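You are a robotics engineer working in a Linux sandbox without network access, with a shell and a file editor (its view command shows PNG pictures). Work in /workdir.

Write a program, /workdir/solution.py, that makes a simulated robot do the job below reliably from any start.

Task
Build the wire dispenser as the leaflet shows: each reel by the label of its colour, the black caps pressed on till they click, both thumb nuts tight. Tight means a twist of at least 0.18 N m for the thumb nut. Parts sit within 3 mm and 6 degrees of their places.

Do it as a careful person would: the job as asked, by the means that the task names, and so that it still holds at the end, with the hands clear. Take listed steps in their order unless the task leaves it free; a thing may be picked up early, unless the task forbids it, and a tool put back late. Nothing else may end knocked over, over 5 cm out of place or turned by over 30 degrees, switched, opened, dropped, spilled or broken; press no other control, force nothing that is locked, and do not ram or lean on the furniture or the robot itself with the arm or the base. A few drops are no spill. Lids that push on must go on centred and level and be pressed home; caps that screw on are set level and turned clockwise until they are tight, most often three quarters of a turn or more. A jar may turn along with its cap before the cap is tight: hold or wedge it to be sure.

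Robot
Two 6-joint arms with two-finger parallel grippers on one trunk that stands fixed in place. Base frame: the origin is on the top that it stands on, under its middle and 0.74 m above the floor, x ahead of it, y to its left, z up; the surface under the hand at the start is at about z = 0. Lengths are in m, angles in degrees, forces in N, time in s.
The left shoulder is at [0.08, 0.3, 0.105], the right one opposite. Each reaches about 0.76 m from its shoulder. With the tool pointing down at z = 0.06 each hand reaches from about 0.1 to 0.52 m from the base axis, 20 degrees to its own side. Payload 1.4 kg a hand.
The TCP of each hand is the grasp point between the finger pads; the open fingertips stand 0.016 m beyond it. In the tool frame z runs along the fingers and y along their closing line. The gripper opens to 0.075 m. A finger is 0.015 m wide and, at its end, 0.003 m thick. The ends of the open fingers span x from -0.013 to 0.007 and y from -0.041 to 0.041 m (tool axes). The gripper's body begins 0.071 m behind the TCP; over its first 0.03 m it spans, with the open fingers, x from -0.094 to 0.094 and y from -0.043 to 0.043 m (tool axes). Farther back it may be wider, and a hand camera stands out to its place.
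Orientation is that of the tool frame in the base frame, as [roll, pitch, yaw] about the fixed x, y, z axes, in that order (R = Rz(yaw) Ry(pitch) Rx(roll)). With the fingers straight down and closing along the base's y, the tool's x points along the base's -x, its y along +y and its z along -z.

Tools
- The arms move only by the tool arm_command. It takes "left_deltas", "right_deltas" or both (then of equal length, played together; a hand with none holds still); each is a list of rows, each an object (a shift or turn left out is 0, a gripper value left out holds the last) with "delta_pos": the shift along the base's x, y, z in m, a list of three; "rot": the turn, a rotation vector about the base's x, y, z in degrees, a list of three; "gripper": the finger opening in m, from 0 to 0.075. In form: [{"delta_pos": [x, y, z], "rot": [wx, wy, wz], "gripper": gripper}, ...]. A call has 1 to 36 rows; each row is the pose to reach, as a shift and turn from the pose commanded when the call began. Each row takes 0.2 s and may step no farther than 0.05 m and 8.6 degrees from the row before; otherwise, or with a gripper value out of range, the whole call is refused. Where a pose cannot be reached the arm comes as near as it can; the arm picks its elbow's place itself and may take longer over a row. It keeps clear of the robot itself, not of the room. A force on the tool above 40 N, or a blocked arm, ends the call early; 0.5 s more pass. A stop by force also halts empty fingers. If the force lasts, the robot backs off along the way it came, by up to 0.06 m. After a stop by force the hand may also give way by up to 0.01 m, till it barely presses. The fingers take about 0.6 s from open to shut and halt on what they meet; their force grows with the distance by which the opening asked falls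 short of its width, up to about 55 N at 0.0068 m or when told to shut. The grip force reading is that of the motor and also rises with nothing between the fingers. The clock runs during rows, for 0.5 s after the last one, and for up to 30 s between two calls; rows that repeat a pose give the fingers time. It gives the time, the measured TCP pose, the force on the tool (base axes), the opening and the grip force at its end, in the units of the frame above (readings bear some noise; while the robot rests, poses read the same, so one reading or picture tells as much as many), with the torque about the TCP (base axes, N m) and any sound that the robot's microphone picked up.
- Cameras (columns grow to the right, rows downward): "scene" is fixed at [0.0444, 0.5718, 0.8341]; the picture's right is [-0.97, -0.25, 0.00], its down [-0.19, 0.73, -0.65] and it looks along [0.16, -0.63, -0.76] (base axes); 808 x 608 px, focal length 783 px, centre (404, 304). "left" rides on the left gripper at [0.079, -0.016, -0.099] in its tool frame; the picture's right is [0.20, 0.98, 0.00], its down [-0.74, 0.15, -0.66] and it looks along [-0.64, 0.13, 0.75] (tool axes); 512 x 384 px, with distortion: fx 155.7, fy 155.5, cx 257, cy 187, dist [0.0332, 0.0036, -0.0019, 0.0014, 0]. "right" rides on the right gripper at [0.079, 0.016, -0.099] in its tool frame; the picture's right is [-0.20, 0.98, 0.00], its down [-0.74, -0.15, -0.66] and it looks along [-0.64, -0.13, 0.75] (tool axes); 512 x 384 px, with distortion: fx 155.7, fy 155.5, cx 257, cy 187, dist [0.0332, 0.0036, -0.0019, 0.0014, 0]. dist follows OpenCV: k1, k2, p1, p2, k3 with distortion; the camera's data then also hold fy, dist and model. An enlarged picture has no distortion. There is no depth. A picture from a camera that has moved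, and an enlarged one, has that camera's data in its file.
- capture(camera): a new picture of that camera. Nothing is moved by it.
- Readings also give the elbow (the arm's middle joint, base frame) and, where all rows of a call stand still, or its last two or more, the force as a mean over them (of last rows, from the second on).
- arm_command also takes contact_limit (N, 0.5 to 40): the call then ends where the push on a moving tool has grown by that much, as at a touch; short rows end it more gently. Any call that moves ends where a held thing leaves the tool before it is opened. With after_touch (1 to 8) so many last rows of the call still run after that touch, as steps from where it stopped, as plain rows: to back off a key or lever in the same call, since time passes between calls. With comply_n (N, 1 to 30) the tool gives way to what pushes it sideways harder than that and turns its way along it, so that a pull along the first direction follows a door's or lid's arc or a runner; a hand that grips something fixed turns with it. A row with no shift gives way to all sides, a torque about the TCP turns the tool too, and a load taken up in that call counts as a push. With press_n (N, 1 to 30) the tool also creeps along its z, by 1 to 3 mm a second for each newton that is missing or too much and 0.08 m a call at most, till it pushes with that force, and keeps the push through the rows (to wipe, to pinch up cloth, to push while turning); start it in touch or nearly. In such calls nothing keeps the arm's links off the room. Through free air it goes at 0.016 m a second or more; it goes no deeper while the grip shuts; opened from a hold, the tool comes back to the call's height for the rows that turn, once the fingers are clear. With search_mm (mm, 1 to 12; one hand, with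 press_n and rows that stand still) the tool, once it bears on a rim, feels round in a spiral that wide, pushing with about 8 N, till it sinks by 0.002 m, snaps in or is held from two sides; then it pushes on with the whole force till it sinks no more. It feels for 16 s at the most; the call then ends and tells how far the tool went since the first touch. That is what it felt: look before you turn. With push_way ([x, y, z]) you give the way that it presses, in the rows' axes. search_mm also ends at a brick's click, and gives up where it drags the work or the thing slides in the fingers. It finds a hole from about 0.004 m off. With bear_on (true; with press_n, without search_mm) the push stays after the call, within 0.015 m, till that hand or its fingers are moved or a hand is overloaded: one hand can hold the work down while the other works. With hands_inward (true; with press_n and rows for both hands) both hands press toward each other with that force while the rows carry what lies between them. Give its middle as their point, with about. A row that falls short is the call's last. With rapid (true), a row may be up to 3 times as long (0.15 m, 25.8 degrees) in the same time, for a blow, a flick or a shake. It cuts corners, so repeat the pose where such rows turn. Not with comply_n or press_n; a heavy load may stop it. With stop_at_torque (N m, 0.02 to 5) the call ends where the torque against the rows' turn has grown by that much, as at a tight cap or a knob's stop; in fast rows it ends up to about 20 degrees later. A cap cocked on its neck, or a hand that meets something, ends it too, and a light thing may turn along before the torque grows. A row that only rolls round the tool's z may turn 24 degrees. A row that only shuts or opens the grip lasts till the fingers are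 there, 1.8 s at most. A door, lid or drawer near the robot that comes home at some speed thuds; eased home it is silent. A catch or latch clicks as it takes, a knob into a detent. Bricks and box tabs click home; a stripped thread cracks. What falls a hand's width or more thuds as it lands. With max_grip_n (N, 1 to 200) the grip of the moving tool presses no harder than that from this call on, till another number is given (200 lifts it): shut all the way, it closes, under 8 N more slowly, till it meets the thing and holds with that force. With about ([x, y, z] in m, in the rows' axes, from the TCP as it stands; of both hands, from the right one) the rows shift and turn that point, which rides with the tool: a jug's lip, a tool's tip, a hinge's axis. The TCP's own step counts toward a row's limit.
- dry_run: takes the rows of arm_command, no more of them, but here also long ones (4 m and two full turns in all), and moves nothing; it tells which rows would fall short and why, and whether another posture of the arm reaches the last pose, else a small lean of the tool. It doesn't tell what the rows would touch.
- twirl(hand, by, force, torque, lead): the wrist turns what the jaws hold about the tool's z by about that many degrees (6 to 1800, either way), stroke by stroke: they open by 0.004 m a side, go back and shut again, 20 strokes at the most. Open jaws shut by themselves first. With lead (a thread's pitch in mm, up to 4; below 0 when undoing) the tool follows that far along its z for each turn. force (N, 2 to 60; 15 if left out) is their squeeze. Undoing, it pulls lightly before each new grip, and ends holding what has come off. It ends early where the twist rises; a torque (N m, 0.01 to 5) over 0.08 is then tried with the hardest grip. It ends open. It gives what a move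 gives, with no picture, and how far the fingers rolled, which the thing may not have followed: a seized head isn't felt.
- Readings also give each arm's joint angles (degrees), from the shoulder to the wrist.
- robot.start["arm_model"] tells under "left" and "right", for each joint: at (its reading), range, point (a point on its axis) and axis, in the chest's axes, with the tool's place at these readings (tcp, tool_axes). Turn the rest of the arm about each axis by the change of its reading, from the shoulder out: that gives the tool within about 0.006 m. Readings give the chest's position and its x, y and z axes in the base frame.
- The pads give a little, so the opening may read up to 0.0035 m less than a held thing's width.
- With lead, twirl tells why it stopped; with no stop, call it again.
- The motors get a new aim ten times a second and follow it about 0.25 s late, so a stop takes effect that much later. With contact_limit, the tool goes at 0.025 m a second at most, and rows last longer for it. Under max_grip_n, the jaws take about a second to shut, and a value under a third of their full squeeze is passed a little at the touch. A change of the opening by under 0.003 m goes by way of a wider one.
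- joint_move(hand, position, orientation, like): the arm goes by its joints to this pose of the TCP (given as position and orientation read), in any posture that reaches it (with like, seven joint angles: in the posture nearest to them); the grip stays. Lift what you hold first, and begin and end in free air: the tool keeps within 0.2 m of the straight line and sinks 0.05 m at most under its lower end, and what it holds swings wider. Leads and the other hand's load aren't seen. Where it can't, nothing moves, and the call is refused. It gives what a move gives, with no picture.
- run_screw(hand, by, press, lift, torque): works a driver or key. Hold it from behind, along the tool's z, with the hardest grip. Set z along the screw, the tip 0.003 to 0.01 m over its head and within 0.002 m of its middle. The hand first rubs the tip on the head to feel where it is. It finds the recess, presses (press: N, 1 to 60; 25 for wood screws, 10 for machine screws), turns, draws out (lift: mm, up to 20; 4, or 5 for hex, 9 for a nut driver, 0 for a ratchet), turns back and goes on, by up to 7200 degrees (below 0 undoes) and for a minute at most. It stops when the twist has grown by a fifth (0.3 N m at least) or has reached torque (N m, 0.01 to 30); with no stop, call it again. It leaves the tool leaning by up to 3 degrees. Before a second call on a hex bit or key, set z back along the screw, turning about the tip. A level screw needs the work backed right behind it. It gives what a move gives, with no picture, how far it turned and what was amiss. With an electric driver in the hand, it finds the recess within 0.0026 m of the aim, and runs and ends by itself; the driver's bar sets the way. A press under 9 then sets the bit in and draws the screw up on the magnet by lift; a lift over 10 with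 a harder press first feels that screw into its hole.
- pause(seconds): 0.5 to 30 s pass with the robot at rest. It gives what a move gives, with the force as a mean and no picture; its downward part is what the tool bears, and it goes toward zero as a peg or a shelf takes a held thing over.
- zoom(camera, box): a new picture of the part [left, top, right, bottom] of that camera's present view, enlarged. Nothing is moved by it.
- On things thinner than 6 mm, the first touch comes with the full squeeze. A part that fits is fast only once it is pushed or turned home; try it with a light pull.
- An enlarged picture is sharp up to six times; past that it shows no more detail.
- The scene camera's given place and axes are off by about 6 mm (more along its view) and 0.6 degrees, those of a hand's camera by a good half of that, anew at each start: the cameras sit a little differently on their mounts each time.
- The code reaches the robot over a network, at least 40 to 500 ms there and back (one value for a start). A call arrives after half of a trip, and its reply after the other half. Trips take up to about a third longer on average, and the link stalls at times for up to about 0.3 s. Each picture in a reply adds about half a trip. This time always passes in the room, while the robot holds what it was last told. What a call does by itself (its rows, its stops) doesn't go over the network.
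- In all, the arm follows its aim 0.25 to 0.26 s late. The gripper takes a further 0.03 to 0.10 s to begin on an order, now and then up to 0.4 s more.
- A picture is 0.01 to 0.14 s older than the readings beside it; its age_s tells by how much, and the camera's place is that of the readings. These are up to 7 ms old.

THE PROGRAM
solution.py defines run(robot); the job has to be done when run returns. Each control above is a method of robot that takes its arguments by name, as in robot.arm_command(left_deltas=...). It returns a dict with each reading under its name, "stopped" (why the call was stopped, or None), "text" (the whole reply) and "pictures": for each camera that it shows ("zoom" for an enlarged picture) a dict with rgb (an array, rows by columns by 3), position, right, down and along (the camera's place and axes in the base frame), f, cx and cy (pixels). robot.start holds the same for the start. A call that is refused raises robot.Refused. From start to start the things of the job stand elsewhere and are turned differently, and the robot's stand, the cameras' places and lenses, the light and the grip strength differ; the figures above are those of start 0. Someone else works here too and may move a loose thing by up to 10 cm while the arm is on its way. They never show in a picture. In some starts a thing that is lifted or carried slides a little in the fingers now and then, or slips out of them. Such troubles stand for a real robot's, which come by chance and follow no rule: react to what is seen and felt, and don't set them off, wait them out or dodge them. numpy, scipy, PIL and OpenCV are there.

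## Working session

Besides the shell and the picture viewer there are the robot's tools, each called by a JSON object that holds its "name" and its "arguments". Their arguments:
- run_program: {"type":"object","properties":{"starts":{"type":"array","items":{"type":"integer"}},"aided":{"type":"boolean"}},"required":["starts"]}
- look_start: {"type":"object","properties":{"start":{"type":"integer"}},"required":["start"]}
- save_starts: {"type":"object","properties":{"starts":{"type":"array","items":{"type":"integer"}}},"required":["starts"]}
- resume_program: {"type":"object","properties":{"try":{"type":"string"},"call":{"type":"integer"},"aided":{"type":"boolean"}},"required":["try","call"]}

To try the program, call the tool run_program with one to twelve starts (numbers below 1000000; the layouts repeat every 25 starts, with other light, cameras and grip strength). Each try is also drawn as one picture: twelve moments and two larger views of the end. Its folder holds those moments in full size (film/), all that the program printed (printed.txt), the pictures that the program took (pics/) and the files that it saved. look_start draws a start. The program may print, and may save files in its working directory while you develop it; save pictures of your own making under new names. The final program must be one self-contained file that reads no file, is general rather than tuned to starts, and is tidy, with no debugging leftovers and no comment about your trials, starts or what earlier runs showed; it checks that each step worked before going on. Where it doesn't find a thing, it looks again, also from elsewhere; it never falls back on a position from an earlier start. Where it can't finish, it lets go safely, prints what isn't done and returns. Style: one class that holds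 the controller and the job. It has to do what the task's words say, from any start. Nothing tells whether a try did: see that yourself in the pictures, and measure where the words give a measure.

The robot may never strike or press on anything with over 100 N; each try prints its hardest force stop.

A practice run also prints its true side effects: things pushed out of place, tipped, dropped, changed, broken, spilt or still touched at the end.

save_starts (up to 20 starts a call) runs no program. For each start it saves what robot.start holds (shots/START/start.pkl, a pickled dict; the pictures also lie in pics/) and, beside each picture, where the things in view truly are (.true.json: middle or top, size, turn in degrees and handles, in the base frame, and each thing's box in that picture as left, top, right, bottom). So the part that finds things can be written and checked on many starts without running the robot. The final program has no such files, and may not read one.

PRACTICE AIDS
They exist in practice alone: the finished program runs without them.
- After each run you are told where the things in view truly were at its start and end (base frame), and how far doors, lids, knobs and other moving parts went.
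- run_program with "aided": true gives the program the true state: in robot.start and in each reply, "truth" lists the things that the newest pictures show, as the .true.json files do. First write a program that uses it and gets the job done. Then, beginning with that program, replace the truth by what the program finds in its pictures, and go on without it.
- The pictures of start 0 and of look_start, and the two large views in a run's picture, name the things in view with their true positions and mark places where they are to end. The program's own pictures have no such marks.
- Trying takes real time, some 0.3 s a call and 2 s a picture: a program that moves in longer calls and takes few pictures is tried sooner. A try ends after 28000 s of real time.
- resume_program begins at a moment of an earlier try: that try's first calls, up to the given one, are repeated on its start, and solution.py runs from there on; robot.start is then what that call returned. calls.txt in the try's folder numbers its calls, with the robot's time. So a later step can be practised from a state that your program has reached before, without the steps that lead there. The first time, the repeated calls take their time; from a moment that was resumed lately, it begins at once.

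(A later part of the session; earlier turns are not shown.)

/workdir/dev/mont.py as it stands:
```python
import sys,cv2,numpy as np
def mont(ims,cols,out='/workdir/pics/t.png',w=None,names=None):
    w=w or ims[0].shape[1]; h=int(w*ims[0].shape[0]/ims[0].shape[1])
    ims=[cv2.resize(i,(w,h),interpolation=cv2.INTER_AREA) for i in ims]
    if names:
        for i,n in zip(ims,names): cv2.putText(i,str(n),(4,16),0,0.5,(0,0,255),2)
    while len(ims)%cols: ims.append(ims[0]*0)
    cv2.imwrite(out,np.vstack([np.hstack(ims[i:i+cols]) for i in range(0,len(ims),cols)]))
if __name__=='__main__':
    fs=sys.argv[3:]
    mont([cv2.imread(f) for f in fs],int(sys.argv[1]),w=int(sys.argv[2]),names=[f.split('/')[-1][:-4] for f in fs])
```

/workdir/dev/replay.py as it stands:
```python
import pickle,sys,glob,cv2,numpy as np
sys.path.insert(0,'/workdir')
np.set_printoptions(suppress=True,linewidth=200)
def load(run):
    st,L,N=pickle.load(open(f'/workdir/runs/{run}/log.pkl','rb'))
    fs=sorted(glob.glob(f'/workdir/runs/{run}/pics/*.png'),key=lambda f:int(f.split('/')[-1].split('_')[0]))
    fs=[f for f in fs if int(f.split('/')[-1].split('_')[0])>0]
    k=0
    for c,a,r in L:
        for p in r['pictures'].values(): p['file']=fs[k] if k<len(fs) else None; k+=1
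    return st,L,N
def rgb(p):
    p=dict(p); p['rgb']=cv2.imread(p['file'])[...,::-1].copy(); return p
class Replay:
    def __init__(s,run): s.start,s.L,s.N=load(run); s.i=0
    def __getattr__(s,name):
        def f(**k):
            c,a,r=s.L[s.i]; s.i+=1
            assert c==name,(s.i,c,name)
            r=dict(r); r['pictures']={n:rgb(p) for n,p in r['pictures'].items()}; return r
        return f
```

View /workdir/runs/009_start21/film.png

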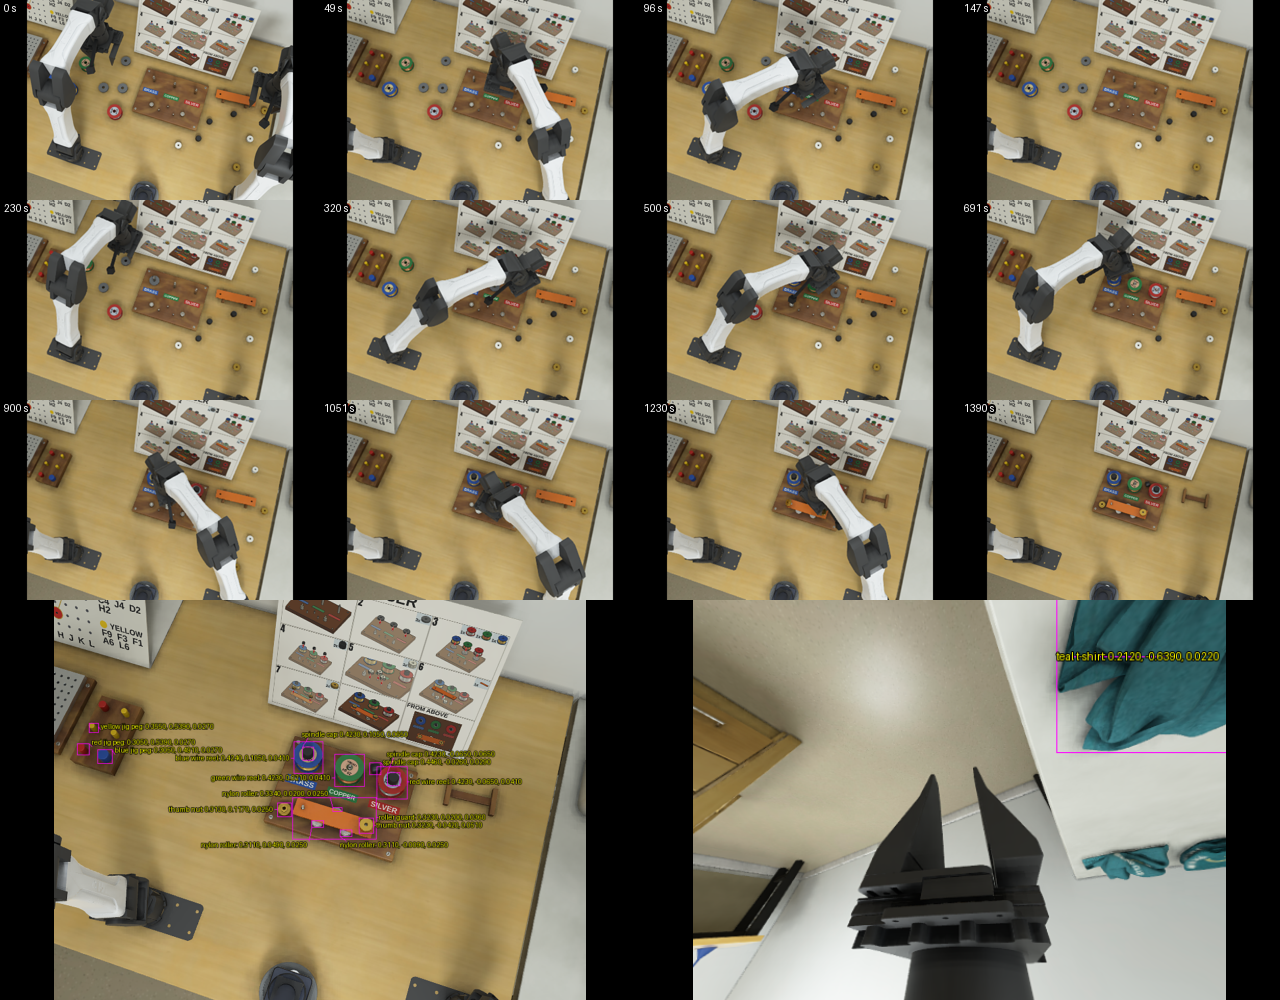

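```bash
cd /workdir; cut -c1-260 runs/009_start21/printed.txt | tail -n +231 | grep -v "sight\|\] held"
```

```text
[517] seated black cap 0.7 [-0.3 -0.3 -0.1] [-0.  0. -0.]
[517] ===== black cap [0.048 0.   ] 696.2
[517] pick black cap [ 0.259 -0.127  0.   ] left -95 12 0.06 direct
[520] loose black cap 0.93 [ 260.7 -129.6    0.8] [-0.3  1.4  0.8] -0.0
[522] loose black cap 0.98 [ 259.1 -129.5    1.3] [-1.6  0.1  0.4] -0.0
[530] take -110 12 miss 1.7 0.0205 [3.3, -4.9, 1.3]
[535] line [  4.3   0.1 -16. ] [0. 0. 0.]
[543] line [-1.1 -0.1 -5.6] [0. 0. 0.]
[551] line [-1.1  0.1 -0.9] [0. 0. 0.]
[559] line [ 0.7 -0.1 -0.4] [0. 0. 0.]
[567] line [ 2.7 -0.9 -1. ] [0. 0. 0.]
[575] line [ 2.3 -1.4  0. ] [0. 0. 0.]
[581]   enter 0.0 [ 1.7 -0.7  1.5] [-2.8, 1.8, -1.4]
[582]   enter 0.0015 [ 1.2 -1.5 -0. ] [2.1, -0.8, 1.9]
[583]   enter 0.003 [ 1.9 -0.9 -1.5] [-4.3, 3.6, 0.8]
[585]   press 12 [ 1.6 -0.8  5.8] [-4.7, 2.8, 10.0]
[586]   press 20 [ 1.5 -0.9  4.8] [0.0, 0.3, 20.6]
[587]   press 28 [ 0.3 -0.2 -0.2] [-2.0, 0.8, 28.3]
[592] seated black cap 0.17 [0.  0.  0.5] [ 0.  0. -0.]
[592] ===== black cap [ 0.048 -0.085] 771.1
[592] pick black cap [ 0.395 -0.232  0.   ] right 11 6 0.0 direct
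[598] loose black cap 0.87 [ 392.4 -233.6   -2.7] [ 1.4  0.4 -2.7] 0.0
[600] loose black cap 0.85 [ 393.  -234.7   -3.3] [ 0.5 -1.  -0.5] 0.0
[603] take 11 6 miss 0.5 0.0206 [-4.3, -0.8, 0.9]
[608] line [  1.9   2.2 -16.7] [0. 0. 0.]
[616] line [ 0.   0.7 -4.4] [0. 0. 0.]
[624] line [-1.2 -0.3 -4.7] [0. 0. 0.]
[632] line [-1.9 -2.5 -2.2] [0. 0. 0.]
[640] line [ 0.2 -1.1 -2.1] [0. 0. 0.]
[648] line [-1.  -1.8 -2.4] [0. 0. 0.]
[654]   enter 0.0 [ 0.5 -0.5  0.3] [1.0, 1.6, -0.4]
[655]   enter 0.0015 [ 0.3  0.1 -0.1] [4.5, 3.1, 1.3]
[656]   enter 0.003 [ 1.3  0.9 -0.8] [-3.8, -2.4, -1.5]
  #658 t=854.1 arm_command: None | heard: snap
[658]   press 12 [ 0.2  0.3 -2.3] [2.1, 2.5, 15.9]
[659]   press 20 [-0.2  0.1 -3.7] [-0.6, 0.6, 22.1]
[660]   press 28 [-1.3 -1.  -6.8] [-1.4, 0.3, 28.1]
[665] seated black cap 0.7 [0.1 0.1 0.7] [-0.  -0.1 -0. ]
[665] ===== nylon roller [-0.041  0.   ] 863.5
[667] pick nylon roller [ 0.211 -0.063  0.   ] right 57 6 0.0 direct
[670] loose nylon roller 0.97 [211.5 -61.6   0.5] [-0.9 -0.9  0.5] -0.0
[673] loose nylon roller 0.95 [211.  -61.6   0.9] [-0.5 -0.1  0.3] -0.0
[679] take 58 6 miss 1.9 0.0225 [-0.3, 0.2, 0.7]
[684] line [  3.2   1.1 -10.8] [0. 0. 0.]
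[691] line [-0.2  0.5 -4.6] [0. 0. 0.]
[699] line [-1.7 -0.8 -1.6] [0. 0. 0.]
[707] line [-0.4  0.4 -3.7] [0. 0. 0.]
[715] line [-0.3  0.  -0.8] [0. 0. 0.]
[716]   enter 0.0 [0.3 0.3 1. ] [2.7, 2.7, 0.4]
[717]   enter 0.0015 [-0.2 -0.1 -0.4] [4.5, 5.0, 0.9]
[718]   enter 0.003 [ 0.4  0.2 -2.3] [2.5, 3.3, 0.3]
[719]   slide [-0.5  0.8  3.8] [-0.6, -1.0, 1.1]
  #720 t=929.5 arm_command: None | the right tool went since the first touch: [0.0, -0.0001, -0.0005]
[720]   search [ 0.8 -1.5 -1.7] [1.1, 4.0, 10.7]
[721]   slide [ 0.5 -0.4 -1.3] [-3.9, -4.2, 3.9]
[726] seated nylon roller 1.0 [ 0.1 -0.3  0.8] [ 0.2 -0.2 -0. ]
[726] ===== nylon roller [-0.064  0.029] 934.0
[727] pick nylon roller [ 0.318 -0.312  0.   ] right -3 12 0.02 direct
[730] loose nylon roller 0.98 [ 314.6 -314.3   -1.9] [ 0.6 -0.3 -1.9] 0.0
[733] loose nylon roller 1.0 [ 314.6 -314.2   -2.1] [ 0.   0.1 -0.2] 0.0
[739] take -3 12 miss 1.5 0.0222 [-2.8, 0.4, -0.1]
[744] line [  2.5   2.6 -11.2] [0. 0. 0.]
[752] line [-1.  -0.3 -3.9] [0. 0. 0.]
[760] line [0.  1.1 0.2] [0. 0. 0.]
[768] line [-0.2  0.4 -2.8] [0. 0. 0.]
[769]   enter 0.0 [-0.7 -0.3  1.1] [-0.4, 0.5, 1.7]
[770]   enter 0.0015 [ 0.  -1.  -0.8] [0.1, -0.3, 0.4]
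[771]   enter 0.003 [ 0.6 -0.1 -2.9] [0.4, -0.5, 1.5]
[772]   slide [-0.4 -0.1  0.9] [2.9, 3.2, 8.1]
[777] seated nylon roller 0.98 [0.1 0.2 1.2] [ 0.4  0.1 -0. ]
[777] ===== nylon roller [-0.064 -0.029] 988.5
[777] pick nylon roller [ 0.603 -0.271  0.   ] right 3 18 0.08 direct
[780] loose nylon roller 1.0 [ 600.7 -273.2   -3.9] [ 2.5 -0.6 -3.9] 0.0
[782] loose nylon roller 1.0 [ 601.  -273.3   -4.6] [ 0.2 -0.1 -0.6] 0.0
[784] take -12 18 miss 5.5 0.0356 [7.2, 1.5, 3.3]
[786] pick nylon roller [ 0.601 -0.273 -0.005] right -42 24 0.72 direct
[789] loose nylon roller 1.0 [ 600.  -274.3   -3.7] [ 2.1 -2.  -3.7] 0.0
[791] loose nylon roller 1.0 [ 601.  -274.6   -4.7] [ 1.  -0.3 -1. ] 0.0
[799] take 18 18 miss 0.9 0.0235 [8.1, 0.8, 2.5]
[804] line [  1.8  -0.7 -19.1] [0. 0. 0.]
[812] line [-0.3 -3.  -3.9] [0. 0. 0.]
[820] line [ 0.6  0.  -2.8] [0. 0. 0.]
[828] line [-1.  -0.3 -2.4] [0. 0. 0.]
[832] line [-0.2  0.6 -1.6] [0. 0. 0.]
[838] line [-0.7 -0.2 -2.2] [0. 0. 0.]
[844]   enter 0.0 [-1.5 -2.2 -0.5] [1.8, 2.1, 3.8]
[845]   enter 0.0015 [-1.5 -1.2 -0.8] [-3.0, -3.5, 0.4]
[846]   enter 0.003 [-0.6 -0.8 -1.2] [-3.7, -2.9, 5.6]
  #847 t=1066.4 arm_command: stopped in row 4 (right hand): | stopped in row 4 (right hand): the force on the tool changed by as much as was asked; the commanded pose now lies on the row's line, as far along as the tool got
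[847]   slide [ 0.7  0.1 10.1] [0.2, 0.0, -2.7]
  #848 t=1084.5 arm_command: None | the right tool went since the first touch: [0.0, 0.0003, 0.0001]
[848]   search [ 0.2  0.1 -1.2] [-3.5, -4.2, 8.9]
[849]   slide [ 0.6 -0.1 -0.9] [-2.7, -3.5, 6.1]
[854] seated nylon roller 0.97 [0.1 0.3 1.5] [0.1 0.1 0. ]
[854] ===== guard [-0.052  0.   ] 1089.3
[854] pick guard [ 0.462 -0.224  0.   ] right 93 6 0.14 direct
[857] loose guard 0.99 [ 456.7 -224.6    7.8] [-0.3  1.4 -4.2] 93.6
[859] loose guard 0.97 [ 456.5 -224.4    8. ] [-0.2  0.2  0.1] 93.6
[867] take 94 6 miss 0.9 0.0333 [1.7, 0.6, 2.4]
[872] line [ 2.3 -0.3 -9.7] [ 0.1 -0.6 -0.1]
[880] line [-2.2 -1.9 -9. ] [-0.7  0.4  0.1]
[888] line [ 0.1  0.1 -1.8] [-0.5  0.   0.2]
[889]   enter 0.0 [-0.6 -0.2  1.4] [2.3, 3.5, 0.1]
[890]   enter 0.0015 [-1.1 -1.1  0.3] [0.9, 0.6, 0.9]
[891]   enter 0.003 [-0.4 -0.8 -1.7] [0.0, -0.5, 0.6]
[892]   slide [-0.4 -0.1  0.1] [-0.1, 0.0, 1.0]
[897] seated guard 0.66 [-0.9 -0.  -0. ] [-0.6  0.1 -0. ]
[897] ===== thumb nut [-0.052  0.062] 1135.1
[898] pick thumb nut [ 0.443 -0.342  0.   ] right -6 0 0.25 direct
[901] loose thumb nut 1.0 [ 438.3 -344.2   -1. ] [ 0.6 -0.9 -1. ] 0.0
[903] loose thumb nut 0.0 [ 438.3 -344.2   -1. ] [0. 0. 0.] 0.0
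[904] pick thumb nut [ 0.438 -0.344 -0.001] right -7 0 0.25 direct
[907] loose thumb nut 0.97 [ 489.7 -348.2   -1.2] [ 1.4  0.5 -1.2] 0.0
[907] pick thumb nut [ 0.49  -0.348 -0.001] right 24 0 0.27 direct
[910] loose thumb nut 0.97 [ 490.8 -349.5   -0.9] [ 1.8 -0.6 -0.9] 0.0
[912] loose thumb nut 0.99 [ 491.4 -348.1   -1.9] [ 0.5  1.4 -1. ] 0.0
[918] take 23 0 miss 0.9 0.025 [5.0, -0.3, 0.9]
[923] line [ 1.3  0.7 -6.6] [0. 0. 0.]
[931] line [-0.9  2.4  1.3] [0. 0. 0.]
[939] line [-0.6 -1.4 -2.5] [0. 0. 0.]
[946] line [ 0.5 -0.2 -2.5] [0. 0. 0.]
[947]   enter 0.0 [-0.4 -0.9  0.1] [4.8, 6.2, 0.8]
[948]   enter 0.0015 [ 0.1  0.4 -0.1] [-3.0, -3.4, -2.9]
[949]   enter 0.003 [ 0.4  0.5 -2.3] [2.9, 3.1, 0.6]
[950]   press [0.6 0.5 6. ] [1.8, 3.8, 6.1]
  #951 t=1198.6 twirl: the wrist has no room to roll | fingers rolled: 0.0 | strokes: 0 | stopped: the wrist has no room to roll
[951]   twirl [-0.1  1.4  5.8] [1.8, 3.4, 4.5]
[957] seated thumb nut 0.16 [-0.   0.  -0.9] [-0. -0.  0.]
[957] ===== thumb nut [-0.052 -0.062] 1201.7
[958] pick thumb nut [ 0.201 -0.287  0.   ] right -40 0 0.07 direct
[961] loose thumb nut 1.0 [ 197.1 -288.9    0.9] [ 0.1 -0.9  0.9] -0.0
[964] loose thumb nut 1.0 [ 196.6 -288.1    0.9] [-0.5  0.9  0.1] -0.0
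[971] take -40 0 miss 0.6 0.0243 [-1.5, 0.3, 0.1]
[976] line [  2.   -1.8 -10.7] [0. 0. 0.]
[984] line [ 0.2  0.9 -3.5] [0. 0. 0.]
[990] line [-0.4  0.2 -2.6] [0. 0. 0.]
[991]   enter 0.0 [1.2 0.5 1.1] [1.0, 0.5, 1.1]
[992]   enter 0.0015 [ 0.3  0.4 -1.6] [1.1, -0.7, 1.2]
[993]   enter 0.003 [ 0.3 -0.1 -3.3] [-0.3, -0.3, 0.9]
[994]   press [0.5 0.1 5.8] [2.7, 2.2, 4.5]
  #995 t=1310.9 twirl: None | fingers rolled: 291.0 | strokes: 9
[995]   twirl [ 0.7  3.8 -4.2] [1.9, 1.5, 0.4]
  #997 t=1369.4 twirl: the arm has no room for the st | fingers rolled: 160.0 | strokes: 6 | stopped: the arm has no room for the strokes
[997]   twirl [ 2.9 -1.3 -7.9] [-0.1, 0.5, 0.6]
[1003] seated thumb nut 0.0 [0. 0. 0.] [0. 0. 0.]
cpu 94
....................................................................................................................................................................................................................................................................
```

```bash
cd /workdir; cut -c1-230 runs/009_start0/printed.txt | grep -v "sight\|\] held\|\] line\|enter" | head -70; echo; cut -c1-230 runs/009_start7/printed.txt | grep -v "sight\|\] held\|\] line\|enter" | head -60
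```

```text
[6] base scene ('blue', 'green', 'red') 269 [ 0.37580171 -0.07378741  0.02522287] -0.061937444964359115
[31] calibrated right [ 0.16  0.34  1.02  0.5   0.85 -3.03] [-2.2  1.1 -1.4  3.7 -2.5  1.5] [ 0.1 -0.2 -0.1] [ 0.3697 -0.0818  0.017 ] 0.036918619367254796
[58] calibrated left [0.36 0.66 0.47 0.26 0.07 2.94] [ 1.2  0.3 -7.8  1.6 -0.2 -5.9] [-0.1  0.3  0.1] [ 0.3704 -0.0848  0.0172] -0.1563980082843838
[75] survey 
   felt washer: 1.00@0.462,0.150 1.00@0.214,-0.041 
   blue reel: 0.97@0.263,0.212 
   green reel: 0.96@0.556,0.208 
   red reel: 0.91@0.127,-0.043 
   black cap: 1.00@0.227,-0.301 1.00@0.395,-0.315 0.99@0.383,-0.245 
   nylon roller: 1.00@0.215,-0.188 1.00@0.382,-0.397 0.94@0.464,-0.210 0.90@0.472,-0.228 0.61@0.696,0.058 0.61@0.521,-0.342 0.60@0.215,-0.037 0.58@0.457,0.154 
   guard: 0.86@0.462,-0.338 
   thumb nut: 1.00@0.327,-0.380 1.00@0.347,-0.333
[75] ===== felt washer [0.048 0.085] 145.8
[86] pick felt washer [0.462 0.15  0.   ] left -20 12 0.01 direct
[90] loose felt washer 1.0 [463.3 151.3  -2.7] [ 3.  -1.  -2.7] 0.0
[92] loose felt washer 1.0 [461.9 150.   -3. ] [-1.4 -1.3 -0.3] 0.0
[99] take -20 12 miss 0.8 0.0382 [-3.0, 1.2, -0.7]
  #129 t=226.3 arm_command: stopped in row 6 (left hand):  | stopped in row 6 (left hand): the force on the tool changed by as much as was asked; the commanded pose now lies on the row's line, as far along as the tool got
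[129]   slide [-2.3  2.4 37.6] [-6.0, 4.0, -2.4]
  #130 t=243.7 arm_command: None | the left tool went since the first touch: [0.0001, 0.0, -0.0003]
[130]   search [-1.1  4.1 35.9] [-4.8, 3.1, 6.0]
  #131 t=245.2 arm_command: stopped in row 4 (left hand):  | stopped in row 4 (left hand): the force on the tool changed by as much as was asked; the commanded pose now lies on the row's line, as far along as the tool got
[131]   slide [-1.4  3.7 36.1] [2.0, -1.0, 4.4]
  #132 t=264.9 arm_command: None | the left tool went since the first touch: [-0.0002, -0.0001, -0.0014]
[132]   search [-2.7  0.7 -2.9] [0.4, 0.5, 8.7]
[133]   slide [-2.   0.9 -1.8] [-4.6, 3.8, 3.0]
[138] seated felt washer 0.82 [-0.7 -0.6 -0.3] [-0.2  0.1  0. ]
[138] ===== felt washer [0.048 0.   ] 269.4
[151] pick felt washer [ 0.214 -0.041  0.   ] right 104 12 0.07 direct
[158] loose felt washer 1.0 [213.3 -39.9   1.2] [ 0.3 -0.5  1.2] -0.0
[161] loose felt washer 1.0 [214.1 -40.9   1.1] [ 0.8 -0.9 -0.1] 0.0
[169] take 59 6 miss 1.0 0.0374 [-1.0, -2.3, 0.2]
[194]   slide [ 0.1 -0.2  2.5] [2.9, 3.2, 1.4]
[199] seated felt washer 0.87 [0.8 0.1 0.6] [-0.3  0.4  0. ]
[199] ===== felt washer [ 0.048 -0.085] 352.9
[216] survey 
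   felt washer:  
   blue reel: 0.97@0.263,0.212 
   green reel: 0.97@0.556,0.208 
   red reel: 0.91@0.127,-0.043 
   black cap: 1.00@0.395,-0.315 1.00@0.227,-0.301 0.99@0.383,-0.245 
   nylon roller: 1.00@0.215,-0.188 1.00@0.382,-0.397 0.94@0.464,-0.210 0.90@0.472,-0.228 0.61@0.696,0.058 0.61@0.521,-0.342 
   guard: 0.86@0.462,-0.338 
   thumb nut: 1.00@0.327,-0.380 1.00@0.347,-0.333
  #222 t=420.3 arm_command: None | left hand out of reach, approached as far as the arm can: row 18 (row 18: joint 4 at its end (1 is at the shoulder); short by 0.01 m and 3.0 degrees)
  #234 t=463.1 arm_command: None | right hand out of reach, approached as far as the arm can: row 3 (row 3: joint 4 at its end (1 is at the shoulder); short by 0.003 m and 1.0 degrees)
  #239 t=486.9 arm_command: None | left hand out of reach, approached as far as the arm can: row 14 (row 14: joint 4 at its end (1 is at the shoulder); short by 0.01 m and 3.0 degrees)
  #245 t=513.1 arm_command: None | right hand out of reach, approached as far as the arm can: row 17 (row 17: joint 4 at its end (1 is at the shoulder); short by 0.009 m and 3.0 degrees)
Traceback (most recent call last):
  File "solution.py", line 1244, in run
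    try: _run(robot)
         ~~~~^^^^^^^
  File "solution.py", line 1222, in run
    DispenserBuilder(robot).build()
    ~~~~~~~~~~~~~~~~~~~~~~~~~~~~~^^
  File "solution.py", line 1216, in build
    self.fit(step)
    ~~~~~~~~^^^^^^
  File "solution.py", line 1182, in fit
    placing = self.fetch(step)
  File "solution.py", line 1062, in fetch
    self.pick_up(step.kind, placings)
    ~~~~~~~~~~~~^^^^^^^^^^^^^^^^^^^^^
  File "solution.py", line 977, in pick_up
    plans = [(part, self.plan_grasp(part, placings)) for part in self.find(kind)]
                                                                 ~~~~~~~~~^^^^^^
  File "solution.py", line 899, in find
    raise RuntimeError(f"no loose {kind.name} was found")
RuntimeError: no loose felt washer was found


[5] base scene ('blue', 'green', 'red') 274 [ 0.38114983 -0.17050423  0.01837875] 0.24489867254315056
[30] calibrated right [-0.04 -0.35  1.06 -2.7  -1.47  1.  ] [ 2.4  1.  -5.3 -2.1  2.   2.6] [-0.1 -0.2 -0. ] [ 0.3821 -0.1762  0.0171] 0.7355550473912418
[58] calibrated left [-1.51  2.08 -1.85  3.3   1.25 -0.44] [-2.9  0.7 -2.1 -5.8 -1.7 -1.9] [-0.2  0.2 -0.1] [ 0.38   -0.1742  0.0173] 1.529449852774418
[75] survey 
   felt washer: 0.94@0.198,-0.224 0.89@0.417,0.012 0.84@0.179,-0.106 
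   blue reel: 1.00@0.370,0.116 
   green reel: 0.96@0.629,0.144 
   red reel: 0.96@0.226,0.158 
   black cap: 1.00@0.279,-0.355 1.00@0.380,-0.345 1.00@0.393,-0.401 
   nylon roller: 1.00@0.250,-0.518 1.00@0.162,-0.346 1.00@0.387,-0.515 0.56@0.695,0.320 
   guard: 0.80@0.480,-0.421 
   thumb nut: 1.00@0.393,-0.463 1.00@0.305,-0.441
[75] ===== felt washer [0.048 0.085] 133.8
[358] pick felt washer [0.417 0.012 0.   ] right 41 6 0.0 direct
[362] loose felt washer 1.0 [424.4  12.3   3. ] [-2.1 -0.7  3. ] -0.0
[364] loose felt washer 1.0 [423.5  12.2   3.2] [-0.9 -0.   0.1] -0.0
[369] take 41 6 miss 3.9 0.0511 [-0.7, 0.9, 0.1]
[372] pick felt washer [0.424 0.012 0.003] right 11 6 0.02 direct
[375] loose felt washer 1.0 [423.8  11.6   2.8] [-2.1 -0.3  2.8] -0.0
[377] loose felt washer 1.0 [422.9  12.2   3.2] [-0.9  0.5  0.4] -0.0
[380] take 11 6 miss 0.7 0.0374 [-6.6, -5.6, -1.3]
[431]   slide [-1.  -0.2  2.5] [0.3, 1.2, 0.5]
  #432 t=305.8 arm_command: None | the right tool went since the first touch: [0.0001, 0.0001, -0.0001]
[432]   search [-1.9  0.9 -1.3] [-3.3, -2.3, 9.1]
[433]   slide [-1.  -0.  -1.1] [-4.9, -3.6, 6.9]
[438] seated felt washer 0.83 [ 0.7 -0.7  0.3] [-0.1 -0.  -0. ]
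[438] ===== felt washer [0.048 0.   ] 310.2
[440] pick felt washer [ 0.179 -0.106  0.   ] right 59 6 0.0 direct
[443] loose felt washer 1.0 [ 181.1 -104.3    0.7] [-0.  -0.3  0.7] -0.0
[446] loose felt washer 1.0 [ 181.7 -105.4    0.7] [ 0.6 -1.2 -0. ] -0.0
[452] take 58 6 miss 0.7 0.0374 [0.1, -1.5, -0.1]
  #477 t=351.1 arm_command: stopped in row 5 (right hand): | stopped in row 5 (right hand): the force on the tool changed by as much as was asked; the commanded pose now lies on the row's line, as far along as the tool got
[477]   slide [-0.6 -0.6 34.2] [0.5, -0.9, -1.6]
  #478 t=370.8 arm_command: None | the right tool went since the first touch: [0.0001, 0.0001, 0.0]
[478]   search [-1.7  0.2 -1.6] [3.2, -0.9, 13.8]
[479]   slide [-0.9 -0.6 -0.9] [-4.1, -2.8, 6.1]
[484] seated felt washer 0.86 [-0.1 -0.2  0. ] [ 0.  -0.1 -0. ]
[484] ===== felt washer [ 0.048 -0.085] 375.0
[485] pick felt washer [ 0.198 -0.224  0.   ] right -16 6 0.04 direct
[488] loose felt washer 0.0 [ 143.2 -203.7    0. ] [0. 0. 0.] 0.0
[505] survey 
   felt washer: 0.70@0.112,-0.193 
   blue reel: 1.00@0.370,0.116 
   green reel: 0.96@0.629,0.144 
   red reel: 0.96@0.226,0.158 
   black cap: 1.00@0.279,-0.355 1.00@0.379,-0.345 1.00@0.393,-0.401 
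   nylon roller: 1.00@0.250,-0.518 1.00@0.162,-0.346 1.00@0.387,-0.515 0.56@0.695,0.320 
   guard: 0.80@0.480,-0.421 
   thumb nut: 1.00@0.393,-0.463 1.00@0.305,-0.441
[575] pick felt washer [ 0.112 -0.193  0.   ] left -129 18 0.88 relay
  #578 t=446.6 arm_command: None | left hand out of reach, approached as far as the arm can: row 14 (row 14: the arm would meet the robot's body; short by 0.008 m and 0.0 degrees)
[580] loose felt washer 0.86 [ 107.2 -195.     1.5] [-0.1  1.2  1.5] -0.0
  #643 t=461.3 arm_command: None | left hand out of reach, approached as far as the arm can: row 1 (row 1: the arm would meet the robot's body; short by 0.01 m and 1.0 degrees)
[644] loose felt washer 0.86 [ 107.4 -194.8    1.2] [ 0.2  0.2 -0.2] -0.0
  #645 t=462.5 arm_command: None | left hand out of reach, approached as far as the arm can: row 1 (row 1: the arm would meet the robot's body; short by 0.017 m and 1.0 degrees)
  #646 t=463.4 arm_command: None | left hand out of reach, approached as far as the arm can: row 1 (row 1: the arm would meet the robot's body; short by 0.015 m and 1.0 degrees)
  #647 t=464.2 arm_command: None | left hand out of reach, approached as far as the arm can: row 1 (row 1: the arm would meet the robot's body; short by 0.006 m and 0.0 degrees)
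[647] take -130 18 miss 43.2 0.0507 [0.7, -2.6, 0.4]
  #649 t=466.1 arm_command: None | left hand out of reach, approached as far as the arm can: row 1 (row 1: the arm would meet the robot's body; short by 0.01 m and 0.0 degrees)
[737] pick felt washer [ 0.107 -0.195  0.001] left -160 24 1.05 relay
```

```bash
cd /workdir; cat > dev/t20.py <<'E'
from replay import *
import collections,re
st,L,N=load('009_start7')
for i in list(range(505,582))[::6]+[574,575,576,577]:
    c,a,r=L[i]
    print(i+1,c,[k for k in a],r['text'][:600].replace('\n',' | ') if c=='dry_run' else '')
E
cd dev; python3 t20.py
```

```text
506 dry_run ['right_deltas'] right hand would fall short: row 1, 2, 3, 4 (row 1: the arm would meet the robot's body; short by 0.318 m and 72.0 degrees; no clear posture reaches the last pose from here; it does with the tool turned by [-11.0, 10.0, -1.0] degrees about the base axes)
512 dry_run ['right_deltas'] right hand would fall short: row 1, 2, 3, 4 (row 1: the arm would meet the robot's body; short by 0.315 m and 63.0 degrees; no clear posture reaches the last pose from here)
518 dry_run ['right_deltas'] right hand would fall short: row 1, 2, 3, 4 (row 1: the arm would meet the robot's body; short by 0.32 m and 83.0 degrees; another posture of the arm reaches the last pose)
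524 dry_run ['right_deltas'] right hand would fall short: row 1, 2, 3, 4 (row 1: the arm would meet the robot's body; short by 0.321 m and 71.0 degrees; no clear posture reaches the last pose from here)
530 dry_run ['right_deltas'] right hand would fall short: row 1, 2, 3, 4 (row 1: the arm would meet the robot's body; short by 0.312 m and 44.0 degrees; no clear posture reaches the last pose from here)
536 dry_run ['right_deltas'] right hand would fall short: row 1, 2, 3, 4 (row 1: the arm would meet the robot's body; short by 0.315 m and 61.0 degrees; no clear posture reaches the last pose from here)
542 dry_run ['right_deltas'] right hand would fall short: row 1, 2, 3, 4 (row 1: joint 4 at its end (1 is at the shoulder); short by 0.312 m and 44.0 degrees; no clear posture reaches the last pose from here)
548 dry_run ['right_deltas'] right hand would fall short: row 1, 2, 3, 4 (row 1: the arm would meet the robot's body; short by 0.311 m and 54.0 degrees; no clear posture reaches the last pose from here)
554 dry_run ['right_deltas'] right hand would fall short: row 1, 2, 3, 4 (row 1: joint 4 at its end (1 is at the shoulder); short by 0.312 m and 64.0 degrees; no clear posture reaches the last pose from here)
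560 dry_run ['right_deltas'] right hand would fall short: row 1, 2, 3, 4 (row 1: the arm would meet the robot's body; short by 0.326 m and 92.0 degrees; no clear posture reaches the last pose from here)
566 dry_run ['left_deltas'] left hand would fall short: row 1, 2, 3, 4 (row 1: the arm would meet the robot's body; short by 0.546 m and 111.0 degrees; no clear posture reaches the last pose from here)
572 dry_run ['right_deltas'] right hand would fall short: row 1, 2, 3, 4 (row 1: the arm would meet the robot's body; short by 0.326 m and 82.0 degrees; no clear posture reaches the last pose from here)
578 arm_command ['left_deltas'] 
575 dry_run ['left_deltas'] left hand would fall short: row 1, 2, 3, 4 (row 1: joint 4 at its end (1 is at the shoulder); short by 0.554 m and 99.0 degrees; no clear posture reaches the last pose from here)
576 arm_command ['left_deltas'] 
577 arm_command ['left_deltas'] 
578 arm_command ['left_deltas'] 
```

View /workdir/runs/009_start7/film.png

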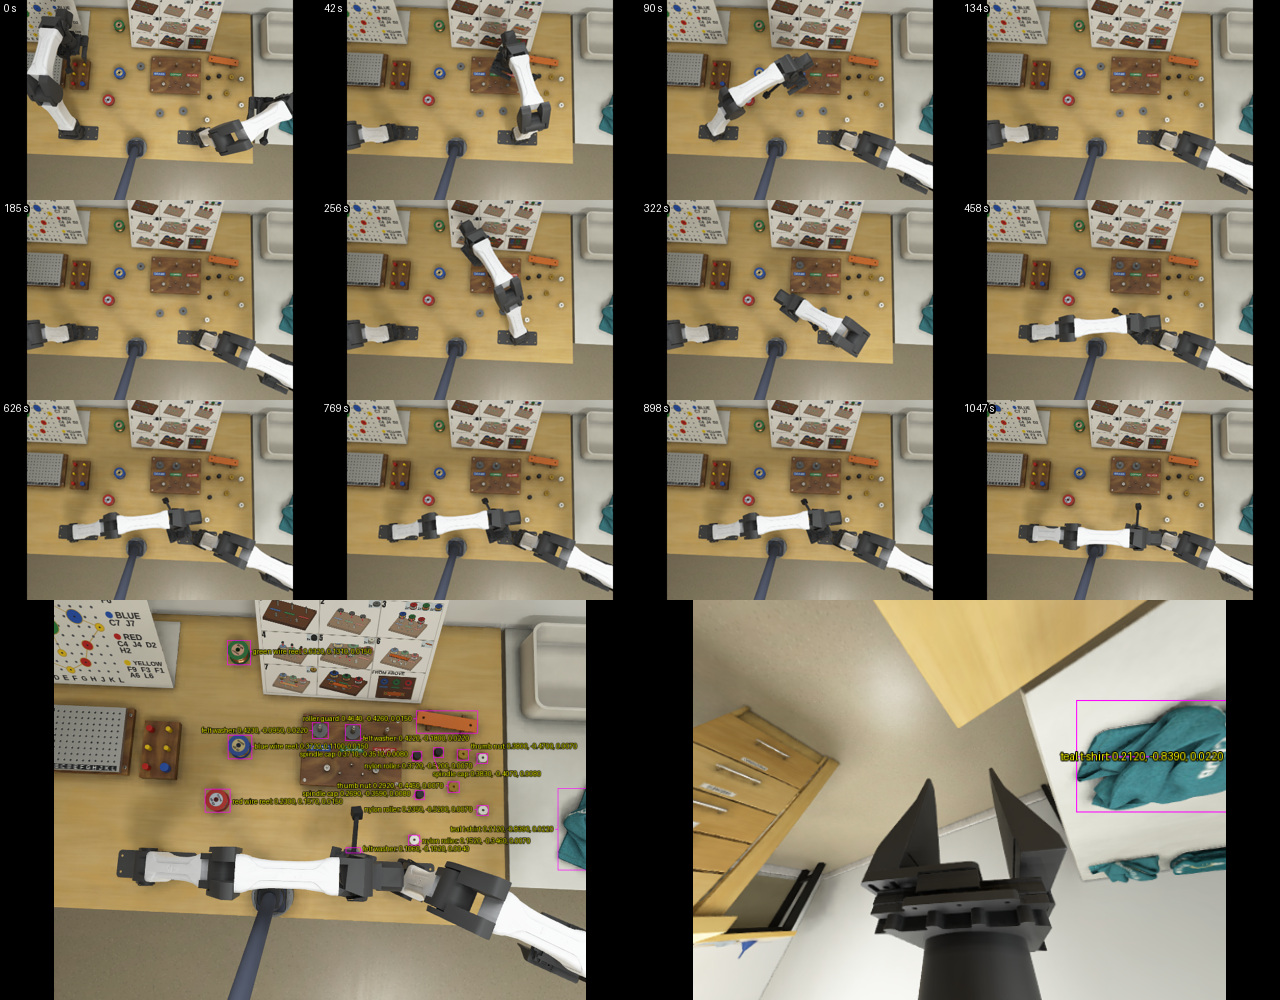

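```bash
cd /workdir; cut -c1-200 runs/009_start8/printed.txt | grep -v "sight\|\] held\|enter\|^   " | sed -n '1,400p' | awk '/=====/{n++} n>=7' | head -120
```

```text
[1283] ===== black cap [0.048 0.085] 1173.1
[1302] pick black cap [ 0.349 -0.292  0.   ] right 2 12 0.01 direct
[1309] loose black cap 0.96 [ 349.6 -294.3   -1.3] [ 1.6 -0.3 -1.3] 0.0
[1311] loose black cap 0.96 [ 349.3 -294.2   -1.5] [-0.3  0.1 -0.2] 0.0
[1318] take 1 12 miss 0.7 0.0208 [0.2, -0.9, -0.3]
[1323] line [ 2.4  3.6 -8.7] [0. 0. 0.]
[1331] line [-0.9  0.7 -6.6] [0. 0. 0.]
[1339] line [0.5 0.5 0.9] [0. 0. 0.]
[1347] line [2.6 0.7 0. ] [0. 0. 0.]
[1355] line [ 1.9  0.1 -0.9] [ 1.6 -1.9 -0. ]
[1363] line [ 1.3  0.9 -0.9] [0. 0. 0.]
  #1370 t=1267.2 arm_command: None | heard: snap
[1370]   press 12 [-0.2 -0.4 -1.8] [1.5, 1.8, 12.4]
[1371]   press 20 [-0.3 -0.5 -3.6] [-0.3, 0.4, 20.1]
[1372]   press 28 [-2.1 -1.2 -7.9] [-1.3, -1.0, 27.8]
  #1373 t=1273.4 arm_command: stopped in row 1 (right hand): | stopped in row 1 (right hand): the force on the tool passed its limit at 40 N (the readings are from after the stop); the commanded pose 
[1377] seated black cap 0.67 [-0.2  0.4  0.9] [ 0.2  0.1 -0. ]
[1377] ===== black cap [0.048 0.   ] 1275.1
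[1396] pick black cap [ 0.283 -0.244  0.   ] right 74 6 0.08 direct
[1399] loose black cap 0.78 [ 282.  -243.5   -0.9] [-0.3 -0.2 -0.9] 0.0
[1402] loose black cap 0.8 [ 281.8 -243.5   -0.7] [-0.3  0.   0.2] 0.0
[1405] take 74 6 miss 0.7 0.0206 [0.0, 0.7, 0.6]
[1410] line [  4.3   0.9 -12.4] [0. 0. 0.]
[1418] line [-2.  -2.4 -5.7] [0. 0. 0.]
[1426] line [ 0.1 -0.5 -3.2] [0. 0. 0.]
  #1431 t=1319.2 arm_command: None | heard: snap
[1431]   press 12 [-0.5  0.  -1. ] [2.4, 1.8, 13.6]
[1432]   press 20 [-0.5 -0.2 -2.7] [-0.8, -0.4, 17.7]
[1433]   press 28 [-1.7 -1.  -6. ] [0.1, -0.8, 28.7]
[1438] seated black cap 0.52 [0.1 0.2 0.6] [ 0.  -0.1 -0. ]
[1438] ===== black cap [ 0.048 -0.085] 1328.6
[1445] pick black cap [ 0.165 -0.293  0.   ] right 94 0 0.24 direct
[1448] loose black cap 0.7 [ 162.9 -293.8   -0. ] [ 0.2 -1.5 -0. ] 0.0
[1477] loose black cap 0.52 [ 162.5 -294.4    0.4] [-0.4 -0.6  0.4] -0.0
[1504] pick black cap [ 0.163 -0.294 -0.   ] right 63 -10 0.47 direct
[1507] loose black cap 0.5 [ 162.6 -295.1    0.1] [-0.3 -1.3  0.1] -0.0
[1508] loose black cap 0.07 [  85.2 -330.4   -0.1] [ 1.3  0.9 -0.1] 0.0
[1525] survey 
[1540] pick black cap [ 0.165 -0.293  0.   ] right -56 0 0.28 direct
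[1544] loose black cap 0.93 [ 163.8 -297.8   -0.2] [-0.8  0.5 -0.2] 0.0
[1556] loose black cap 0.8 [ 163.5 -297.9   -0.3] [-0.4 -0.  -0.1] 0.0
  #1557 t=1419.7 arm_command: None | right hand out of reach, approached as far as the arm can: row 1 (row 1: the arm would meet the robot's body; short by 0.005 m and 0.0 degrees)
[1557] take -59 0 miss 18.1 0.0327 [1.2, 1.5, 1.3]
[1577] pick black cap [ 0.163 -0.298 -0.   ] right 61 -10 0.47 direct
[1580] loose black cap 0.48 [ 162.6 -295.2    0.2] [-0.9 -1.3  0.2] -0.0
[1581] loose black cap 0.11 [  83.4 -332.6    0. ] [-0.   1.2  0. ] -0.0
[1598] survey 
  #1610 t=1516.5 arm_command: None | left hand out of reach, approached as far as the arm can: row 2 (row 2: joint 4 at its end (1 is at the shoulder); short by 0.004 m and 2.0 degrees)
  #1614 t=1531.9 arm_command: None | right hand out of reach, approached as far as the arm can: row 18 (row 18: joint 4 at its end (1 is at the shoulder); short by 0.009 m and 2.0 degrees)
  #1615 t=1533.0 arm_command: None | right hand out of reach, approached as far as the arm can: row 2 (row 2: joint 4 at its end (1 is at the shoulder); short by 0.01 m and 3.0 degrees)
  #1626 t=1581.5 arm_command: None | right hand out of reach, approached as far as the arm can: row 13 (row 13: joint 4 at its end (1 is at the shoulder); short by 0.011 m and 3.0 degrees)
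  #1631 t=1604.8 arm_command: None | left hand out of reach, approached as far as the arm can: row 4 (row 4: joint 4 at its end (1 is at the shoulder); short by 0.011 m and 3.0 degrees)
[1679] pick black cap [ 0.473 -0.28   0.   ] right -42 12 0.16 direct
[1701] survey 
  #1713 t=1786.0 arm_command: None | left hand out of reach, approached as far as the arm can: row 2 (row 2: joint 4 at its end (1 is at the shoulder); short by 0.005 m and 2.0 degrees)
  #1717 t=1801.6 arm_command: None | right hand out of reach, approached as far as the arm can: row 18 (row 18: joint 4 at its end (1 is at the shoulder); short by 0.009 m and 2.0 degrees)
  #1718 t=1802.7 arm_command: None | right hand out of reach, approached as far as the arm can: row 2 (row 2: joint 4 at its end (1 is at the shoulder); short by 0.008 m and 2.0 degrees)
  #1729 t=1851.0 arm_command: None | right hand out of reach, approached as far as the arm can: row 12 (row 12: joint 4 at its end (1 is at the shoulder); short by 0.011 m and 3.0 degrees)
  #1734 t=1874.3 arm_command: None | left hand out of reach, approached as far as the arm can: row 5 (row 5: joint 4 at its end (1 is at the shoulder); short by 0.01 m and 3.0 degrees)
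[1782] pick black cap [ 0.165 -0.293  0.   ] right 64 -10 0.47 direct
[1788] loose black cap 0.48 [ 162.3 -294.9    0.1] [-0.4 -1.6  0.1] -0.0
[1789] loose black cap 0.07 [  84.6 -331.2   -0. ] [ 0.5  0.1 -0. ] 0.0
[1806] survey 
  #1818 t=2054.9 arm_command: None | left hand out of reach, approached as far as the arm can: row 2 (row 2: joint 4 at its end (1 is at the shoulder); short by 0.004 m and 2.0 degrees)
  #1822 t=2070.5 arm_command: None | right hand out of reach, approached as far as the arm can: row 18 (row 18: joint 4 at its end (1 is at the shoulder); short by 0.011 m and 3.0 degrees)
  #1834 t=2120.7 arm_command: None | right hand out of reach, approached as far as the arm can: row 11 (row 11: joint 4 at its end (1 is at the shoulder); short by 0.012 m and 3.0 degrees)
  #1839 t=2143.5 arm_command: None | left hand out of reach, approached as far as the arm can: row 4 (row 4: joint 4 at its end (1 is at the shoulder); short by 0.01 m and 3.0 degrees)
[1987] pick black cap [0.389 0.27  0.   ] left -5 36 0.59 direct
[2006] survey 
  #2018 t=2323.8 arm_command: None | left hand out of reach, approached as far as the arm can: row 2 (row 2: joint 4 at its end (1 is at the shoulder); short by 0.004 m and 2.0 degrees)
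  #2022 t=2339.2 arm_command: None | right hand out of reach, approached as far as the arm can: row 17 (row 17: joint 4 at its end (1 is at the shoulder); short by 0.009 m and 2.0 degrees)
  #2034 t=2389.5 arm_command: None | right hand out of reach, approached as far as the arm can: row 13 (row 13: joint 4 at its end (1 is at the shoulder); short by 0.011 m and 3.0 degrees)
  #2039 t=2412.5 arm_command: None | left hand out of reach, approached as far as the arm can: row 4 (row 4: joint 4 at its end (1 is at the shoulder); short by 0.01 m and 3.0 degrees)
[2057] pick black cap [0.654 0.268 0.   ] left -3 36 0.59 direct
[2060] loose black cap 0.02 [749.9 309.    0. ] [ 0.1 -0.1  0. ] -0.0
[2061] loose black cap 0.04 [733.6 310.4   0.1] [ 0.5 -1.4  0.1] -0.0
[2078] survey 
  #2090 t=2568.8 arm_command: None | left hand out of reach, approached as far as the arm can: row 2 (row 2: joint 4 at its end (1 is at the shoulder); short by 0.006 m and 3.0 degrees)
  #2094 t=2584.4 arm_command: None | right hand out of reach, approached as far as the arm can: row 18 (row 18: joint 4 at its end (1 is at the shoulder); short by 0.011 m and 3.0 degrees)
  #2106 t=2634.8 arm_command: None | right hand out of reach, approached as far as the arm can: row 12 (row 12: joint 4 at its end (1 is at the shoulder); short by 0.012 m and 3.0 degrees)
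  #2111 t=2657.7 arm_command: None | left hand out of reach, approached as far as the arm can: row 4 (row 4: joint 4 at its end (1 is at the shoulder); short by 0.009 m and 2.0 degrees)
[2276] survey 
  #2288 t=2827.1 arm_command: None | left hand out of reach, approached as far as the arm can: row 2 (row 2: joint 4 at its end (1 is at the shoulder); short by 0.005 m and 2.0 degrees)
  #2292 t=2842.7 arm_command: None | right hand out of reach, approached as far as the arm can: row 18 (row 18: joint 4 at its end (1 is at the shoulder); short by 0.01 m and 3.0 degrees)
  #2293 t=2843.8 arm_command: None | right hand out of reach, approached as far as the arm can: row 2 (row 2: joint 4 at its end (1 is at the shoulder); short by 0.008 m and 2.0 degrees)
  #2304 t=2892.0 arm_command: None | right hand out of reach, approached as far as the arm can: row 12 (row 12: joint 4 at its end (1 is at the shoulder); short by 0.012 m and 3.0 degrees)
  #2309 t=2915.2 arm_command: None | left hand out of reach, approached as far as the arm can: row 4 (row 4: joint 4 at its end (1 is at the shoulder); short by 0.01 m and 3.0 degrees)
Traceback (most recent call last):
  File "solution.py", line 1244, in run
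  File "solution.py", line 1222, in run
  File "solution.py", line 1216, in build
  File "solution.py", line 1182, in fit
  File "solution.py", line 1062, in fetch
  File "solution.py", line 977, in pick_up
  File "solution.py", line 899, in find
RuntimeError: no loose black cap was found

cpu 381
........................................................................................................................................................................................................
```

```bash
cd /workdir; cat > dev/pic.py <<'E'
"""pic.py run call call ... : montage of the pictures taken in these calls (1-based)"""
import sys
from replay import *
from mont import mont
st,L,N=load(sys.argv[1])
ims=[];names=[]
for a in sys.argv[2:]:
    if ':' in a:
        lo,hi=map(int,a.split(':')); idx=range(lo,hi+1)
    else: idx=[int(a)]
    for i in idx:
        for p in L[i-1][2]['pictures'].values():
            ims.append(cv2.imread(p['file'])); names.append(i)
n=len(ims); cols=1 if n==1 else 2 if n<=4 else 3 if n<=9 else 4
mont([cv2.resize(i,(512,384)) if n>1 else i for i in ims],cols,w=None if cols<4 else 400,names=names)
print(n)
E
cd dev; python3 pic.py 009_start8 1447 1448 1477 1506 1507 1544
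```

```text
6
```

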